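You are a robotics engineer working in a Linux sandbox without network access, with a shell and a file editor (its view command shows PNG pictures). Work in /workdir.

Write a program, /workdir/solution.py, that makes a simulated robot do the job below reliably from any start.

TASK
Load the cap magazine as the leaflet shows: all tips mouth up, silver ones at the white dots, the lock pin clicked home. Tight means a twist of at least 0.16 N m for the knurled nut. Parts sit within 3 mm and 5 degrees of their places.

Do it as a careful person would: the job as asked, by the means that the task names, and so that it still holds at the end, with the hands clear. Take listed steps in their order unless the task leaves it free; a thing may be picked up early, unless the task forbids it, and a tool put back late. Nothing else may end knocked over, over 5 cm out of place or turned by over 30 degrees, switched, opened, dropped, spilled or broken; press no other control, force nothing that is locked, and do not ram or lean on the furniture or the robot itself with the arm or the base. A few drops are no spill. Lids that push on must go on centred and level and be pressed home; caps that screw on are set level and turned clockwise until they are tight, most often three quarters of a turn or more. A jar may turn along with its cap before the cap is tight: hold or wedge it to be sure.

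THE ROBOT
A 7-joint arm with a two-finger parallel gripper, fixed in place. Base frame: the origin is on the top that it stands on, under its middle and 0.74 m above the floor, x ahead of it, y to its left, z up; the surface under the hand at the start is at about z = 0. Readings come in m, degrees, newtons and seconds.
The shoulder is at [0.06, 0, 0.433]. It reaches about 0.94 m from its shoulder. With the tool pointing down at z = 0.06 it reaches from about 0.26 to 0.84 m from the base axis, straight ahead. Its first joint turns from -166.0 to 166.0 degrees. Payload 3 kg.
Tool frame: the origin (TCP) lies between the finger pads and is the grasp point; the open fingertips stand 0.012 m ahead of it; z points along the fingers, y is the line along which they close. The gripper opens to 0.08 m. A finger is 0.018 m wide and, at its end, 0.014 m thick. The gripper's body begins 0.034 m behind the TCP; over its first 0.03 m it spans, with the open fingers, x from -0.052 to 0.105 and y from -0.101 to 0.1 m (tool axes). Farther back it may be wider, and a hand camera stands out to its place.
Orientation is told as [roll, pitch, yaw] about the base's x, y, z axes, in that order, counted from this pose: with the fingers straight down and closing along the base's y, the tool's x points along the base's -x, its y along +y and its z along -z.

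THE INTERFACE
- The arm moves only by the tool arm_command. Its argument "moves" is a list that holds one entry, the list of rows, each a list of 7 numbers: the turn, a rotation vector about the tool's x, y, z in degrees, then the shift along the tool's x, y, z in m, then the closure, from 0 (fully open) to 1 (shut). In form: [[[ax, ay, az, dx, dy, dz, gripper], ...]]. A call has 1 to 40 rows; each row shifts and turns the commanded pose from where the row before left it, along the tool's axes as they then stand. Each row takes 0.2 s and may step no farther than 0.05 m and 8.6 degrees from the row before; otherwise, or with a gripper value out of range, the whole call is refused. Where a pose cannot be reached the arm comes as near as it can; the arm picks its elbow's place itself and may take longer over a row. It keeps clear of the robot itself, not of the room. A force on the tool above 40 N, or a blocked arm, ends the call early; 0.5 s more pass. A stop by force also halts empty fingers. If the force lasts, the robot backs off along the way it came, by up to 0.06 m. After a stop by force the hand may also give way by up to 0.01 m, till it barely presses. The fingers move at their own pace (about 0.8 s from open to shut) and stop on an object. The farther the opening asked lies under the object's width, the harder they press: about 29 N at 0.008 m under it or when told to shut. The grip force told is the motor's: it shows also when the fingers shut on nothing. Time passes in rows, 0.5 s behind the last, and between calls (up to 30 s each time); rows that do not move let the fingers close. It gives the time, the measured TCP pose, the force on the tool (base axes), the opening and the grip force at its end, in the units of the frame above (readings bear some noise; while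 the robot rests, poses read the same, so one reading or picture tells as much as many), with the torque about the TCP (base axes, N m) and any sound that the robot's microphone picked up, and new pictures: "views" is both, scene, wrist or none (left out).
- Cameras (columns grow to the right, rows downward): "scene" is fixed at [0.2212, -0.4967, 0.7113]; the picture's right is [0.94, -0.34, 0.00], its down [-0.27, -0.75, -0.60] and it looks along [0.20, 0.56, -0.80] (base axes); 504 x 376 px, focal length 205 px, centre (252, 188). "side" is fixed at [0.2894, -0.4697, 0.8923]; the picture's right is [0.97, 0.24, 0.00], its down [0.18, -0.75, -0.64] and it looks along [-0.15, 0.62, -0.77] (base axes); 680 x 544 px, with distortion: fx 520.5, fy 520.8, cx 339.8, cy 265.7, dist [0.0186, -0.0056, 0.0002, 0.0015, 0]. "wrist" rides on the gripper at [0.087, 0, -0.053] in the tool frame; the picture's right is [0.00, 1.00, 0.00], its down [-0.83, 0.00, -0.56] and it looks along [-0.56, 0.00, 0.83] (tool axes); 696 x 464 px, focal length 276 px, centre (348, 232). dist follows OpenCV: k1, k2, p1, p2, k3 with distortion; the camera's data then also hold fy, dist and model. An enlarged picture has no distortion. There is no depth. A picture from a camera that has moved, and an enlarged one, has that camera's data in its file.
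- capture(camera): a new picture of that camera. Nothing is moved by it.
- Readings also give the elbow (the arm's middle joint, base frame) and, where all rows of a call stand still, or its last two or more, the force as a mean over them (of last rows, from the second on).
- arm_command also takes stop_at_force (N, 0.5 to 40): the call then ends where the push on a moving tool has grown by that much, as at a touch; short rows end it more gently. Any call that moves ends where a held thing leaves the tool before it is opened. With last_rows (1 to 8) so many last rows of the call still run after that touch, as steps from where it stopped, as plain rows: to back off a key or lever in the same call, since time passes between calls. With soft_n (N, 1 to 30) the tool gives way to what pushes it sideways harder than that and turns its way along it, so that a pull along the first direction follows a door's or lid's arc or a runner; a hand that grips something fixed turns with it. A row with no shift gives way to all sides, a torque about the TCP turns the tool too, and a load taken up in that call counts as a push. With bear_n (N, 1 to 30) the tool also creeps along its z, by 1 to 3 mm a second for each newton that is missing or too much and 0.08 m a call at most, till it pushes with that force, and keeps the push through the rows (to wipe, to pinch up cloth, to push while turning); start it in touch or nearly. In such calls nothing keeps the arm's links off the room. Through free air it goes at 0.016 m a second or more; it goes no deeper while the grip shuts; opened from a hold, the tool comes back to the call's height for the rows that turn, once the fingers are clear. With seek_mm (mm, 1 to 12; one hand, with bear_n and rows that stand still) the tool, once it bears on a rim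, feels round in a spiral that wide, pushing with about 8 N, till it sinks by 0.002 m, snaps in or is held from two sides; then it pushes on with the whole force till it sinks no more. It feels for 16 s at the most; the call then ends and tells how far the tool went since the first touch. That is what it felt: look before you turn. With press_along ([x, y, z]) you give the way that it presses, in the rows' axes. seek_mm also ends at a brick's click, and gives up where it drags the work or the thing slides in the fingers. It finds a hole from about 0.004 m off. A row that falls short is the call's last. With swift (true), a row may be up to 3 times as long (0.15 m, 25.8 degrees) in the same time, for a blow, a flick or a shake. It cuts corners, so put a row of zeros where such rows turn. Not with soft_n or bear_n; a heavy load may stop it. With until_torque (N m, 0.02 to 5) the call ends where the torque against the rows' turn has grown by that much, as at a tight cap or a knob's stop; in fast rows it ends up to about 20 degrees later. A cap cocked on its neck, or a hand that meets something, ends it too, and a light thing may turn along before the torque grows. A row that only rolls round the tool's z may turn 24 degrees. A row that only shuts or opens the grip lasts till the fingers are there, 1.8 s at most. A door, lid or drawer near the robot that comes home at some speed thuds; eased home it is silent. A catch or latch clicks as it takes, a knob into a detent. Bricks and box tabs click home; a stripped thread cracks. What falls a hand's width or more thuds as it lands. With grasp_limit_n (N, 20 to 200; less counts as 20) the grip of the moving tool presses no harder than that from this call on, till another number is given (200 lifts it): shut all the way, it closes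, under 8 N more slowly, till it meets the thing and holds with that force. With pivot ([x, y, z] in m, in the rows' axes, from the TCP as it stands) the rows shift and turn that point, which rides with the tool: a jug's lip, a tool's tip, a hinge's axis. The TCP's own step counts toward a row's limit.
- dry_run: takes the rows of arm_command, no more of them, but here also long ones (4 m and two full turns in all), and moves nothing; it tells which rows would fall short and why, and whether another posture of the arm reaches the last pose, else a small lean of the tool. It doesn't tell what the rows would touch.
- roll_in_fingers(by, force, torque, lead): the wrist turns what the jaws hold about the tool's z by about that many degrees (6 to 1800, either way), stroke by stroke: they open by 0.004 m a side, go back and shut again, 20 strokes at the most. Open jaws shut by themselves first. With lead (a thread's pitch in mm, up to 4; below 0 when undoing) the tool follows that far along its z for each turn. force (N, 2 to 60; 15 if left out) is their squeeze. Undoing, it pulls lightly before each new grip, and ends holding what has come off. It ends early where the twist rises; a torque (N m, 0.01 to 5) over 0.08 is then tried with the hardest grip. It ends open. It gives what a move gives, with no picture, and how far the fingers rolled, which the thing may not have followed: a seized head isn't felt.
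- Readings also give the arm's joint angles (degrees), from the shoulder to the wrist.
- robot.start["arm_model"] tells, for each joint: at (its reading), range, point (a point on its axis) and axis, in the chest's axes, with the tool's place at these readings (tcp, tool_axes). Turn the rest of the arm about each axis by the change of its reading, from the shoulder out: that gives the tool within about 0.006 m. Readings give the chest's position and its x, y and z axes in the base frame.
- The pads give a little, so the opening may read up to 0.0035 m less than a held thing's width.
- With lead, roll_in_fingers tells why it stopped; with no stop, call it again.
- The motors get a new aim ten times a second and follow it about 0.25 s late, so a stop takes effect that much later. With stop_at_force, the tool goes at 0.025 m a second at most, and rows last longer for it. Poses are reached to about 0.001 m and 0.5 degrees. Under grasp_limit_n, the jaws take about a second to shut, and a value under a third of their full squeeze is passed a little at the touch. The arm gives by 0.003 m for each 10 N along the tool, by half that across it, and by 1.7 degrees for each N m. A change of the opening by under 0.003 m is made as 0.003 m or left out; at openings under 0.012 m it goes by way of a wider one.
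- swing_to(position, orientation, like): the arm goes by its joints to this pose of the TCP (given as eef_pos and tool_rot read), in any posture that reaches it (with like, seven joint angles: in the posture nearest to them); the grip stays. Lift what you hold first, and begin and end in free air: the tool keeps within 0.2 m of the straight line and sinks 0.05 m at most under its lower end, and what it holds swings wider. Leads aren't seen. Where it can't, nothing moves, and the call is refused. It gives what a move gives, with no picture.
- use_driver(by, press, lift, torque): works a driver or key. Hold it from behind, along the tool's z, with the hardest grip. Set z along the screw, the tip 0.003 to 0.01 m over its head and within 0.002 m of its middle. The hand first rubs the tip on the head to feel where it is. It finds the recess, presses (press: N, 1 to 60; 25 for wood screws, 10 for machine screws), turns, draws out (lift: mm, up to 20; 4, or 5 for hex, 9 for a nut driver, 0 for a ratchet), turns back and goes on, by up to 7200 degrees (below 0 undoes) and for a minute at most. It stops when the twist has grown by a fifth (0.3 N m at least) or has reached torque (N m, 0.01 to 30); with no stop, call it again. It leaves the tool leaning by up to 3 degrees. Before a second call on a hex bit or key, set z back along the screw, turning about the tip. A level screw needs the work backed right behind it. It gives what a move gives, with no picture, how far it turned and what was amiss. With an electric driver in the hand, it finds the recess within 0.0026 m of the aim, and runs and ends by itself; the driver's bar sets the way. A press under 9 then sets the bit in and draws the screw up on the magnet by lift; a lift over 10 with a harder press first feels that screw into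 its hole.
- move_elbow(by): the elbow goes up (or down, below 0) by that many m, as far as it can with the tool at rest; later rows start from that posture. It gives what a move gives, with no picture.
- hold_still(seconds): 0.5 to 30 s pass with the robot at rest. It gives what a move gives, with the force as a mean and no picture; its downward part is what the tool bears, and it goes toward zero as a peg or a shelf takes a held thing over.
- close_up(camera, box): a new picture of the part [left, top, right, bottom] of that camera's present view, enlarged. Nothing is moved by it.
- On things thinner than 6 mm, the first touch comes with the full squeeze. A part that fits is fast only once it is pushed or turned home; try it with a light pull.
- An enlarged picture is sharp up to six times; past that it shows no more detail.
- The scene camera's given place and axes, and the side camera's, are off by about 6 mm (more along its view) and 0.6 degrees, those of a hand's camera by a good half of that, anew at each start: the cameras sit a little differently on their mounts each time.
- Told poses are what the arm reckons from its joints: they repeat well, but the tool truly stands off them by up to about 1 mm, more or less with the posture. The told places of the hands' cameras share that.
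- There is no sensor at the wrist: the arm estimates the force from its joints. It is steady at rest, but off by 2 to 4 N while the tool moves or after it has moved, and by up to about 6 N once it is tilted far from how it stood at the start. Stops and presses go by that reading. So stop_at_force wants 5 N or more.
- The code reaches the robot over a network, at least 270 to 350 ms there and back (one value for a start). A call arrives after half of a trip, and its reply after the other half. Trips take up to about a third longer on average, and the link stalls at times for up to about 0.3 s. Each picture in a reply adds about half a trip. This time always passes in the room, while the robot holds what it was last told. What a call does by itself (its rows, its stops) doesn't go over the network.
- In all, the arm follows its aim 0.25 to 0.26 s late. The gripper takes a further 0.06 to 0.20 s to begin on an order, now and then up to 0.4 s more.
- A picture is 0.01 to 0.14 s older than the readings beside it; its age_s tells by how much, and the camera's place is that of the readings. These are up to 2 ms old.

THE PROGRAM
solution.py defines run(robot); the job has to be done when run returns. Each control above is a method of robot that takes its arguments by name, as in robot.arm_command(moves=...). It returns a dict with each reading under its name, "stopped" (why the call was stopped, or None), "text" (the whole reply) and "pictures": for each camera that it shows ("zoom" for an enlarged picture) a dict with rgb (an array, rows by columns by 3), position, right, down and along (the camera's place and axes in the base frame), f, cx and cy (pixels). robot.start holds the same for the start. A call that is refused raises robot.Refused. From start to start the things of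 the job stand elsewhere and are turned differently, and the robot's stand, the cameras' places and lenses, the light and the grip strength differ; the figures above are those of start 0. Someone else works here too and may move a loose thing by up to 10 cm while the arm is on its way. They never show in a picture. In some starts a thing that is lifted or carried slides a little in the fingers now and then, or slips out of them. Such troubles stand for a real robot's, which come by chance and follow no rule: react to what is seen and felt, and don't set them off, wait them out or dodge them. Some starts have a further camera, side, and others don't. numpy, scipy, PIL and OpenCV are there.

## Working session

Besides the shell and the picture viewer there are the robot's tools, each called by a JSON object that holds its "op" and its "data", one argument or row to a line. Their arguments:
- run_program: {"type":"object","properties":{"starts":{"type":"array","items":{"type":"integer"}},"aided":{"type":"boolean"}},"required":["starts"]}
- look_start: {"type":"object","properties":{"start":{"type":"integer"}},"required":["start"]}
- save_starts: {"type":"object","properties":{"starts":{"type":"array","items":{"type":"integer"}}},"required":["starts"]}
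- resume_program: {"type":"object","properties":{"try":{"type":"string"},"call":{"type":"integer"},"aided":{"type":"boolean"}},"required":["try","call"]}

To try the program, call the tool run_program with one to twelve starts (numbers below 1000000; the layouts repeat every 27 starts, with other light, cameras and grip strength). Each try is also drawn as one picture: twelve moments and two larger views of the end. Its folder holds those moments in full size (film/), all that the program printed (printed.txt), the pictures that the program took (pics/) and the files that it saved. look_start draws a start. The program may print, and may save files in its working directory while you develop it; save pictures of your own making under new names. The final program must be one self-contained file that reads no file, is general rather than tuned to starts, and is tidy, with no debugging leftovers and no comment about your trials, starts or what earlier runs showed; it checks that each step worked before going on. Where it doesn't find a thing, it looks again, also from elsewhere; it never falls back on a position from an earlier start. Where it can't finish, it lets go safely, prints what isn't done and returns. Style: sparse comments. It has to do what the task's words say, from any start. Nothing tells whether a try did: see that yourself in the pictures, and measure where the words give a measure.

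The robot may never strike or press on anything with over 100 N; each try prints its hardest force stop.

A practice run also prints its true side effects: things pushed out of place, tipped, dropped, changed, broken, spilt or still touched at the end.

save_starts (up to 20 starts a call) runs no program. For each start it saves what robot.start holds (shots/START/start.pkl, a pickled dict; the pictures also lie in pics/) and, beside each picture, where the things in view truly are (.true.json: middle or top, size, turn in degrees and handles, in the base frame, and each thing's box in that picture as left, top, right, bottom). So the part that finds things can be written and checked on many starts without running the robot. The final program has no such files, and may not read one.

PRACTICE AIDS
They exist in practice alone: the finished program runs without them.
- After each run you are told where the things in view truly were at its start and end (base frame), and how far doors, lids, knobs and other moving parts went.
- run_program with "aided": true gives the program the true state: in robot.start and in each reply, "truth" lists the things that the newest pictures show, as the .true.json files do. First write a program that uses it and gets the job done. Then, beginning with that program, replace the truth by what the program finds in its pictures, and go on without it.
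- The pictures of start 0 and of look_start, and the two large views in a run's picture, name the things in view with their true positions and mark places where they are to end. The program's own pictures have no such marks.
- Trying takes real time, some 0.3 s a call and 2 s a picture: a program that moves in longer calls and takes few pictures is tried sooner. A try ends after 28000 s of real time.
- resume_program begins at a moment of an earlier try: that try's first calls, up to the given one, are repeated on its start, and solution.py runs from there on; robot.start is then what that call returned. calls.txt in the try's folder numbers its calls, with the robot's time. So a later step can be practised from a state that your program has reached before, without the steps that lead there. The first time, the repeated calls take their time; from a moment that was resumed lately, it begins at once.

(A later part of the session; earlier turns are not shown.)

```bash
cd /workdir && cat dev/hook.py dev/lib.py dev/sum.py dev/chk.py dev/plan.py dev/end.py dev/f.sh x.sh; cat tmp/v1.py
```

```text
import pickle, time
np.set_printoptions(precision=4, suppress=True, linewidth=170)
LOG = open('log.txt', 'w'); T0 = time.time(); TRUTH = {}; SAVE = [True]; DRY = ['']
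def log(*a): print(*a, file=LOG, flush=True)
def mm(p): return str((np.array(p) * 1000).round(1).tolist())
_take = Arm.take
def take(self, reply):
    _take(self, reply); self.n = getattr(self, 'n', -1) + 1; self.t = reply['time_s']; self.F = reply['wrist_force']
    if 'truth' in reply: self.truth = reply['truth']
    extra = [l for l in self.text.split('\n') if l.split(':')[0] not in ('time_s','eef_pos','tool_rot','wrist_force','mean force','wrist_torque','finger_gap','grasp_force','joint angles','elbow','chest position','chest axes','stops so far','truth',"joints allow a turn about the tool's z of") and 'picture' not in l and l.strip()]
    if extra: log(f'  [{self.n}] t{self.t}', mm(self.p), 'F', self.F, 'gap', round(self.gap * 1000, 1), ' | '.join(extra).replace("the commanded pose now lies on the row's line, as far along as the tool got", '').replace('the force on the tool changed by as much as was asked', 'FORCE')[:400])
Arm.take = take
_reaches = Arm.reaches
def reaches(self, way):
    r = _reaches(self, way); self.n += 1
    if not r: log('  dry run refuses', DRY[0][-200:])
    return r
Arm.reaches = reaches
_picture = Sight.picture
def picture(self, p=None, radius=None):
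    pic = _picture(self, p, radius); self.arm.n += 1; pic.n = self.arm.n; pic.truth = TRUTH.get('last')
    if SAVE[0]:
        ok, png = cv2.imencode('.jpg', pic.rgb[..., ::-1], [cv2.IMWRITE_JPEG_QUALITY, 97, cv2.IMWRITE_JPEG_SAMPLING_FACTOR, cv2.IMWRITE_JPEG_SAMPLING_FACTOR_444])
        with open('shots.pkl', 'ab') as f:
            pickle.dump(dict(n=pic.n, jpg=png, f=pic.f, cx=pic.middle[0], cy=pic.middle[1], position=pic.told_at, right=pic.told_axes[:, 0], down=pic.told_axes[:, 1], along=pic.told_axes[:, 2],
                             arm_p=self.arm.p, arm_R=self.arm.R, gap=pic.gap, camera=dict(self.camera.__dict__), truth=pic.truth, at=p, radius=radius), f)
    return pic
Sight.picture = picture
def nearest(pic, thing):
    if not pic.truth: return ''
    t = min(pic.truth, key=lambda t: apart(np.array(t['centre']), thing.middle))
    return f"| {t['name']} d{apart(np.array(t['centre']), thing.middle) * 1000:.1f} yaw{t['yaw']} tilt{t['tilt']} z{t['foot_top_z'][0]}"
_fit = Sight.fit
def fit(self, pic, kind, around, reach, rest, *a, **k):
    q, t = _fit(self, pic, kind, around, reach, rest, *a, **k)
    log(f'  fit[{pic.n}] {kind.name} {"up" if rest[0] is UPRIGHT else "lying" if rest[0] is LYING else "inv"} q{q:.2f}', mm(t.p), f'yaw{t.yaw if rest[0] is UPRIGHT else bearing(t.R[:, 2]):.1f} tint', self.tint(pic, t).round(2), nearest(pic, t))
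    return q, t
Sight.fit = fit
def traced(cls, name, show=lambda r: ''):
    f = getattr(cls, name)
    def g(self, *a, **k):
        arm = self.arm if hasattr(self, 'arm') else self
        log(f'{name}[{arm.n}] t{arm.t} real{time.time() - T0:.0f}', *[x.kind.name + mm(x.p) if isinstance(x, Thing) else x.name if isinstance(x, Kind) else mm(x) if isinstance(x, np.ndarray) and x.shape == (3,) else round(x, 4) if isinstance(x, float) else '' for x in a])
        try: r = f(self, *a, **k)
        except Trouble as e: log(f'  TROUBLE in {name}[{arm.n}]: {e}'); raise
        s = show(r)
        if s: log('  ->', s)
        return r
    setattr(cls, name, g)
traced(Sight, 'identify', lambda t: t.kind.name if t else 'nothing')
traced(Sight, 'find_leaflet', lambda r: f'{r[0]:.2f} {mm(r[1].p + r[1].R[:, 1] * 0.0965)} {r[1].yaw:.1f}')
traced(Sight, 'find_wall', lambda s: f'{s.corners[0]} {bearing(s.normals[0]):.1f} {-s.offsets[2]:.3f}')
traced(Sight, 'calibrate', lambda r: f'views {r}')
for n in ('scan',): traced(Sight, n)
for n in ('look_round', 'calibrate', 'install', 'take', 'set_down', 'let_go', 'inspect', 'straighten_wheel'): traced(Job, n)
traced(Job, 'sink', lambda r: str(r))
traced(Sight, 'seated', lambda t: mm(t.p) + f' yaw{t.yaw:.1f}' if t else 'NOT SEEN')
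traced(Sight, 'drift', lambda d: mm(d) + f' q{QUAL[-1]:.2f}')
_survey = Job.survey
def survey(job):
    first = not hasattr(job, 'surveyed'); job.surveyed = 1; log(f'survey[{job.arm.n}] real{time.time() - T0:.0f}'); _survey(job)
    log('  missing', [k.name for k in job.room.missing()], 'loose', len(job.room.loose), 'offset', (job.sight.camera.offset * [1000, 1000, 1000, 57.3, 57.3, 57.3]).round(2), 'at', mm(job.sight.camera.at))
    if first and len(job.room.fixed) < 3: pickle.dump(dict(wall=job.room.furniture[-1].__dict__, table=job.room.table, things=[(t.kind.name, t.p, t.R) for t in job.room.fixed + job.room.loose], mount=job.sight.camera.offset), open('room.pkl', 'wb'))
Job.survey = survey
_hold = Sight.hold
def hold(self, held):
    seen = _hold(self, held)
    log(f'  hold[{self.arm.n}] {held.kind.name}', 'NOT MADE OUT' if not seen else f'moved {mm(seen.middle - held.middle)} turned {np.degrees(Rotation.from_matrix(seen.R @ held.R.T).as_rotvec()).round(1)} now {mm(seen.middle)} q{QUAL[-2]:.2f}/{QUAL[-1]:.2f}', 'gap', round(self.arm.gap * 1000, 1))
    return seen
Sight.hold = hold
QUAL = []; _quality = quality_of
def quality_of(*a): QUAL.append(_quality(*a)); return QUAL[-1]
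_come = Job.come_above
def come_above(job, a, *m):
    log(f'  come[{job.arm.n}] to', mm(a.p), f'yaw{bearing(a.R[:, 1]) - 90:.0f} tilt{np.degrees(np.arcsin(a.R[2, 0])):.0f} cost{a.cost:.0f} way', mm(a.hover - a.above), 'q', a.posture.round())
    try: return _come(job, a, *m)
    finally:
        if abs(job.arm.q - a.posture).max() > 15: log('  posture is', job.arm.q)
Job.come_above = come_above
_swing = Arm.swing
def swing(arm, q, splits=2):
    if splits < 2: log('  swing split', splits)
    return _swing(arm, q, splits)
Arm.swing = swing

class Spy:
    def __init__(self, robot): self.r = robot
    def __getattr__(self, name):
        f = getattr(self.r, name)
        if name not in ('capture', 'close_up', 'swing_to', 'dry_run'): return f
        def g(**k):
            try: reply = f(**k)
            except self.r.Refused as e: log('  REFUSED', name, str(e)[:150]); raise
            TRUTH['last'] = reply.get('truth'); DRY[0] = reply['text'] if name == 'dry_run' else ''; return reply
        return g
_init = Arm.__init__
Arm.__init__ = lambda self, robot: _init(self, Spy(robot))

_run = run
def run(robot):
    try: _run(robot)
    finally: log('END real', round(time.time() - T0))
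import glob, pickle, sys, time
sys.path.insert(0, '/workdir/tmp'); from mont import mont
for _f in sorted(glob.glob('/workdir/src/*.py')): exec(compile(open(_f).read(), _f, 'exec'))
np.set_printoptions(precision=4, suppress=True, linewidth=170)
def bgr(p): return p.rgb[..., ::-1].copy()
def dots(im, uv, col=(0, 255, 0), r=1.2):
    for u, v in uv.reshape(-1, 2):
        if abs(u) < 5e3 and abs(v) < 5e3: cv2.circle(im, (int((u - .5) * 16), int((v - .5) * 16)), int(r * 16), col, -1, cv2.LINE_AA, 4)
    return im
def pic_of(d, camera=None):
    if 'jpg' in d: d = dict(d, rgb=cv2.imdecode(d['jpg'], 1)[..., ::-1].copy())
    if camera is None:
        camera = Camera(d)
        if 'camera' in d: camera.__dict__.update(d['camera'])
        elif 'mount' in d: camera.offset = d['mount']
    p = Picture(d, camera, d['gap']); p.truth = d.get('truth'); p.n = d.get('n'); p.at = d.get('at'); return p
def folder(r): return sorted(glob.glob(f'/workdir/runs/{r}*'))[-1]
def shots(r):
    out = {}
    with open(folder(r) + '/shots.pkl', 'rb') as f:
        while True:
            try: d = pickle.load(f); out[d['n']] = d
            except EOFError: return out
def load(f, mount): return pic_of(pickle.load(open(f, 'rb')), mount)
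def show(pic, shape, p, R, im=None, col=(0, 255, 0)):
    P, _ = shape.edges(p, R, pic.eye); return dots(bgr(pic) if im is None else im, pic.project(p + P @ R.T), col)
def ortho(pic, p, R, half, res, ticks=0.01):
    g = np.arange(-half, half, res) + res / 2; X, Y = np.meshgrid(g, -g)
    im = pic.sample(bgr(pic), pic.project(p + np.stack([X, Y, 0 * X], -1) @ R.T))
    for t in np.arange(-(half // ticks), half // ticks + 1) * ticks:
        for s in np.arange(-(half // ticks), half // ticks + 1) * ticks: dots(im, np.array([t + half, s + half]) / res, (0, 255, 255) if t == 0 or s == 0 else (0, 255, 0), .9)
    return im
LAY = pickle.load(open('/workdir/dev/layouts.pkl', 'rb'))
class FakeArm:
    class robot: start = dict(pictures=dict(wrist=dict(f=275.9, rgb=np.zeros((464, 696, 3)))))
def offline(): return Sight(FakeArm(), Room())
# short digest of runs: python3 dev/sum.py 027 [more]
import sys,glob,re
for d in sorted(sum([glob.glob(f'/workdir/runs/{a}*') for a in sys.argv[1:]],[]),key=lambda d:(d.split('_')[0],int(d.split('start')[1]))):
    try: L=open(d+'/log.txt').read().split('\n')
    except FileNotFoundError: print(d,'no log'); continue
    k=int(d.split('start')[1]); print('==',d.split('/')[-1],'layout',k%27,L[-2] if len(L)>1 else '')
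    cur='';last=''
    for l in L:
        if l.startswith('install'): cur=re.sub(r' t[\d.]+ real\d+','',l)[7:].split('[')[0:2]; cur=cur[1].replace(']','')
        show=False
        if 'TROUBLE' in l:
            m=l.split(': ',1)[1]; show=m!=last; last=m
        elif l.startswith(('take','come','  come','survey')): last=''
        if 'NOT MADE' in l or 'REFUSED' in l and 0 or 'dry run' in l or 'posture is' in l or l.startswith('set_down') or ('missing [' in l and 'missing []' not in l): show=True
        if l.startswith('  [') and ('heard' in l and 'snap' not in l or 'stopped' in l and not any(w in l for w in ('FORCE','torque asked','it sank','snapped'))): show=True
        if l.startswith('  hold') and 'moved' in l:
            v=[float(x) for x in re.findall(r'-?\d+\.?\d*',l.split('moved')[1].split('now')[0])]
            show=max(map(abs,v[:3]))>1.6 or max(map(abs,v[3:6]))>3
        if l.startswith('  [') and 'first touch' in l: l=l.split('F [')[0]+'seek '+l.split('first touch:')[1][:32]; show=True
        if show: print('  ',cur,'|',l.strip()[:170])
# compares the surveyed rooms with the layouts: python3 dev/chk.py RUNPREFIX
exec(open('/workdir/dev/lib.py').read())
NAMES={'wheel':'pocket wheel','cover':'drum cover','nut':'knurled nut','pin':'lock pin','long block':'copper tip block','square block':'coated tip block'}
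KIND={k.name:k for k in (DRUM,LEAFLET,CLUTTER,LONG_BLOCK,SQUARE_BLOCK,PIN_BLOCK,*WANTED)}
def room_of(d):
    r=pickle.load(open(d+'/room.pkl','rb')); room=Room(); w=Solid.__new__(Solid); w.__dict__=r['wall']; room.furniture.append(w)
    for n,p,R in r['things']:
        t=Thing(KIND[n],p,R); (room.fixed if n in('drum','leaflet') else room.loose).append(t)
    room.drum=room.fixed[0]; return room,r
if __name__=='__main__' and len(sys.argv)>1:
  for d in sorted(sum([glob.glob(f'/workdir/runs/{a}*') for a in sys.argv[1:]],[])):
    k=int(d.split('start')[1])
    try: room,r=room_of(d)
    except FileNotFoundError: print(k,'no room'); continue
    out=[];errs=[];left=list(room.loose+room.fixed[1:])
    for T in LAY[k%27]:
        c=[t for t in left if NAMES.get(t.kind.name,t.kind.name)==T['name']]
        cen=lambda t: t.p+t.R@{'cover':[.0138,0,0],'pin':[0,0,0],'leaflet':[0,.0965,0]}.get(t.kind.name,[0,0,.0114])
        t=min(c,key=lambda t:apart(cen(t),T['centre']),default=None)
        if t is None or apart(cen(t),T['centre'])>.015: out.append(f"MISS {T['name']}{T['centre']}"); continue
        left.remove(t); e=apart(cen(t),T['centre'])*1000
        if t.kind is not LEAFLET: errs.append(e)
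        y=wrap(t.yaw-T['yaw'],t.kind.period) if t.kind.period else 0
        if e>(2.5 if t.kind is not LEAFLET else 5) or abs(y)>1.5 or abs(angle_between(t.R[:,2],UP)-T['tilt'])>20: out.append(f"{t.kind.name} e{e:.1f} y{y:.1f} tilt{angle_between(t.R[:,2],UP):.0f}")
    w=room.furniture[-1]
    print(k,'mount',(r['mount']*[1000,1000,1000,57.3,57.3,57.3]).round(1).tolist(),'drum',room.drum.p[:2].round(3),round(room.drum.yaw,1),'wall',round(wrap(bearing(w.normals[0])-room.drum.yaw-90),1),round(w.distance(room.drum.p[None]+UP)[0],3),f'err {np.mean(errs):.1f}/{max(errs):.1f}',out,'extra',[(t.kind.name,t.p[:2].round(3).tolist()) for t in left if 'block' not in t.kind.name],'blocks',len(room.all(LONG_BLOCK,SQUARE_BLOCK,PIN_BLOCK)))
# offline planning check on surveyed rooms: python3 dev/plan.py RUNPREFIX...
import sys; args=sys.argv[1:]; sys.argv=sys.argv[:1]
exec(open('/workdir/dev/chk.py').read())
def job_of(d):
    room,r=room_of(d); room.table=r['table']; job=Job.__new__(Job); job.room=room
    class A: q=np.array([20,10,0,130,0,40,0.]); p=room.drum.p+0.15*UP
    job.arm=A; job.planner=Planner(A,room); return job
def desc(a): return f'yaw{bearing(a.R[:, 1]) - 90:.0f} tilt{np.degrees(np.arcsin(a.R[2, 0])):.0f} c{a.cost:.0f}' if a else None
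if __name__=='__main__':
  for d in sorted(sum([glob.glob(f'/workdir/runs/{a}*') for a in args],[])):
    job=job_of(d); room=job.room; pl=job.planner; out=[]
    for g in job.goals():
        t0=time.time()
        gs=sorted([x for x in [(next(pl.grips(t),None),t) for t in room.all(g.kind)] if x[0]],key=lambda x:x[0].cost+100*(x[1].R[2,2]<.5))
        if not gs: out.append(f'NO GRIP {g.kind.name}'); continue
        c,grip=pl.transfer(gs[0][1],g); t=gs[0][1]
        put=next(pl.puts(gripped(t,grip.p,grip.R),g,grip.posture),None) if grip else None
        if c>70 or g.kind is PIN: out.append(f'{g.kind.name}{t.p[:2].round(2).tolist()} {c:.0f} {desc(grip or gs[0][0])} -> {desc(put)} {time.time()-t0:.0f}s')
        room.loose.remove(t); room.fixed.append(g)
    print(d.split('/')[-1],*out,sep='\n   ')
# last known true state of the job's parts: python3 dev/end.py RUNPREFIX
exec(open('/workdir/dev/lib.py').read())
for d in sorted(sum([glob.glob(f'/workdir/runs/{a}*') for a in sys.argv[1:]],[]),key=lambda d:(d.split('_')[0],int(d.split('start')[1]))):
    S=shots(d.split('/')[-1]) if 0 else None
    T=None; tilts={}
    with open(d+'/shots.pkl','rb') as f:
        while True:
            try: s=pickle.load(f)
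            except EOFError: break
            for t in s['truth'] or []:
                if 'tip' in t['name'] and 'block' not in t['name'] and 0.035<t['centre'][2]<0.042: tilts[(round(t['centre'][0]/.012),round(t['centre'][1]/.012))]=t['tilt']
    print(d.split('/')[-1],sorted(tilts.values())[::-1][:6])
f () 
{ 
    awk -v a="$2" -v b="$3" '{ if (match($0,/\[[0-9]+\]/)) n=substr($0,RSTART+1,RLENGTH-2)+0; if (n>=a && n<=b) print }' runs/$1/log.txt | cut -c1-${4:-200}
}
#!/bin/bash
# dev build: sources + logging hooks (+ an experiment that overrides run)
cd /workdir; cat src/*.py dev/hook.py ${1:+dev/$1.py} > solution.py
exec(open('/workdir/dev/lib.py').read())
S=shots(sys.argv[1]); ns=[int(x) for x in sys.argv[2:]]
ims=[]
for n in ns:
    p=pic_of(S[n]); im=bgr(p); cv2.putText(im,str(n),(5,25),0,0.9,(0,255,255),2); ims.append(cv2.resize(im,(522,348),interpolation=cv2.INTER_AREA))
    for t in (p.truth or []):
        if t['name']=='lock pin': print(n,t['centre'],t['yaw'],t['tilt'],t['foot_top_z'])
while len(ims)%min(3,len(ims)): ims.append(0*ims[0])
c=min(3,len(ims))
cv2.imwrite('/workdir/tmp/o.png',np.vstack([np.hstack(ims[i:i+c]) for i in range(0,len(ims),c)]))
```

```bash
cd /workdir && ls runs/031_start5 runs/031_start2 | head -30; ls runs | tail -20; cat tmp/near2.py; cat dev/e12.py dev/common.py; cat tmp/tilt.py
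```

```text
runs/031_start2:
calls.txt
film
film.png
log.txt
pics
printed.txt
room.pkl
shots.pkl
solution.py

runs/031_start5:
calls.txt
film
film.png
log.txt
pics
printed.txt
room.pkl
shots.pkl
solution.py
026_start3
027_start15
027_start23
027_start3
027_start5
028_start5
029_start5
030_start15
030_start23
030_start24
030_start5
031_start0
031_start1
031_start11
031_start2
031_start24
031_start5
031_start6
031_start9
032_start11
import sys; args=sys.argv[1:]; sys.argv=sys.argv[:1]
exec(open('/workdir/dev/plan.py').read().replace("__name__=='__main__'","0"))
for d,xy in (('031_start2',(0.159,-0.07)),('031_start6',(0.16,-0.039))):
    job=job_of('/workdir/runs/'+d); room=job.room
    t=min(room.loose,key=lambda t:apart(t.p,xy)); print(d,t.kind.name,t.p,[(u.kind.name,u.p[:2].round(3)) for u in room.loose if apart(u.p,xy)<0.2])
    room.loose=[u for u in room.loose if u is t or u.kind is not SILVER]
    solids=room.solids(t)
    for yaw in (-20,-10,0,10):
      for tilt in (47,51,55,58,61):
        R=attitude(yaw,tilt); p=t.p+0.0235*UP-R@PAD; floor=room.floor(t.middle,t.middle[2]+0.004,t); p[2]=max(p[2],floor+0.0015+finger_depth(R))
        hs=np.linspace(0,0.03,4)
        fr=[clearance(place_points(finger_points(0.03),p+h*UP,R)[None],solids,beneath=False)[0] for h in hs]
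        hr=[clearance(place_points(HAND,p+h*UP,R)[None],solids)[0] for h in hs]
        cam=clearance(place_points(CAMERA_BODY,p,R)[None],STAND)[0]
        q,c=best_posture(p,R,solids,job.arm.q)
        w=way_out(solids,q,p+0.03*UP,R,np.vstack([finger_points(0.03),HAND]),t.solids[0].corners+0.03*UP) if q is not None else None
        print(yaw,tilt,(np.array(fr)*1000).round(),(np.array(hr)*1000).round(),round(cam*1000),round(c) if q is not None else None,w and w[0],w and w[1] is not None)
def run(robot):
    arm = Arm(robot)
    def tq(r): return r['wrist_torque'], r['wrist_force'], r['tool_rot'], r['finger_gap'], r['grasp_force'], r['stopped'], [l for l in r['text'].split('\n') if 'heard' in l]
    def stroke(pace, rows):
        arm.set_gap(0.044)
        arm.settle(np.array([0.5483, 0.159, 0.0885]), turn(2, 25 * (arm.q[6] > -100)) @ swivel(arm.R[:, 2], -UP) @ arm.R)
        arm.set_gap(0)
        print('q7', arm.q[6], 'before', tq(robot.hold_still(seconds=0.5)))
        r = robot.arm_command(moves=[[[0, 0, pace, 0, 0, 0, 1]] * rows], until_torque=0.25); arm.take(r); arm.aim, arm.axes = arm.p, arm.R
        print('  after', r['time_s'], tq(r))
    print('start', arm.q)
    stroke(0.5, 40)
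    for k in range(4):
        arm.set_gap(0.044); arm.settle(np.array([0.5483, 0.159, 0.0885]), swivel(arm.R[:, 2], -UP) @ arm.R)
        arm.roll(600, 0.35); print('roll', arm.p, arm.q[6], arm.stopped, arm.t)
        if arm.stopped: break
    stroke(0.5, 40); stroke(1.0, 20)
    arm.set_gap(0.044); arm.move(arm.aim + 0.04 * UP)
import pickle
DRUM, DRUMYAW = [0.4771, 0.1589], -135.2
np.set_printoptions(precision=4, suppress=True, linewidth=160)
class X(Arm):
    swings = False; n = 0; stops = ''
    def take(a, reply):
        Arm.take(a, reply); a.n += 1
        st = ''.join(l for l in a.text.split('\n') if l.startswith('stops so far'))
        if st != a.stops: a.stops = st; print('!!!', a.n, st, a.stopped)
        return reply
    def say(a, n):
        extra = [l for l in a.text.split('\n') if l.split(':')[0] not in ('time_s','eef_pos','tool_rot','wrist_force','mean force','wrist_torque','finger_gap','grasp_force','joint angles','elbow','chest position','chest axes','stops so far',"joints allow a turn about the tool's z of")]
        print(n, (a.p * 1000).round(1), 'aim', ((a.aim - a.p) * 1000).round(1), 'F', a.force.round(1), 'gap', round(a.gap * 1000, 1), ' | '.join(extra).replace("the commanded pose now lies on the row's line, as far along as the tool got", '').replace('the force on the tool changed by as much as was asked','FORCE'), a.text.split('\n')[0])
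    def goto(a, p, R, z=0.16):
        a.move(at_height(a.aim, z), step=0.03)
        q, c = best_posture(at_height(p, z), R, STAND + [Solid([UP], [0 * UP])], a.q); (a.swing(q) if a.swings else a.move(at_height(p, z), R, 0.04)); a.move(p, R, 0.02)
    def shot(a, n):
        r = a.robot.capture(camera='wrist'); cv2.imwrite(n + '.png', r['pictures']['wrist']['rgb'][..., ::-1])
        d = dict(r['pictures']['wrist']); d['gap'] = a.gap; d['truth'] = r.get('truth'); pickle.dump(d, open(n + '.pkl', 'wb')); return r.get('truth')
    def settle(a, p, tol=0.00025):
        for i in range(4):
            a.rest(); e = p - a.p
            if length(e[:2]) < tol: break
            a.move(a.aim + e)
        print('settled', i, (e * 1000).round(1))
    def near(a, n, name, p):
        t = [t for t in a.shot(n) if name in t['name']]
        if t: t = min(t, key=lambda t: apart(np.array(t['centre']), p)); print('  T', t['name'], t['centre'], t['yaw'], t['tilt'], t['foot_top_z'])
exec(open('/workdir/dev/lib.py').read())
import re
for r in ('031_start24','031_start1','031_start5','031_start9','031_start11'):
    L=open(folder(r)+'/log.txt').read().split('\n')
    i=[k for k,l in enumerate(L) if l.startswith('straighten_wheel')]
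    if not i: continue
    i=i[0]; j=max(k for k in range(i) if L[k].startswith('inspect'))
    G=[];S=[];T=[]
    for k in range(j,i):
        if L[k].startswith('seated') and 'tip' in L[k]:
            G.append(eval(L[k][L[k].rindex('['):])); S.append(eval(re.search(r'\[[-\d., ]+\] yaw',L[k+1])[0][:-4])); T.append(int(re.search(r'tilt(\d+)',L[k+1])[1]))
    G=np.array(G)[:,:2]@[1,1j]; S=np.array(S)[:,:2]@[1,1j]
    A=np.stack([np.ones(len(G)),G-G.mean()],1); w=np.ones(len(G))
    for _ in range(8):
        x=np.linalg.lstsq(A*w[:,None],S*w,rcond=None)[0]; e=abs(A@x-S); w=1/(1+(e/0.3)**2)**.5
    print(r,[f'{a:.2f}'+(f'(t{t})' if t else '') for a,t in zip(e,T)],'scale %.3f'%abs(x[1]))
```

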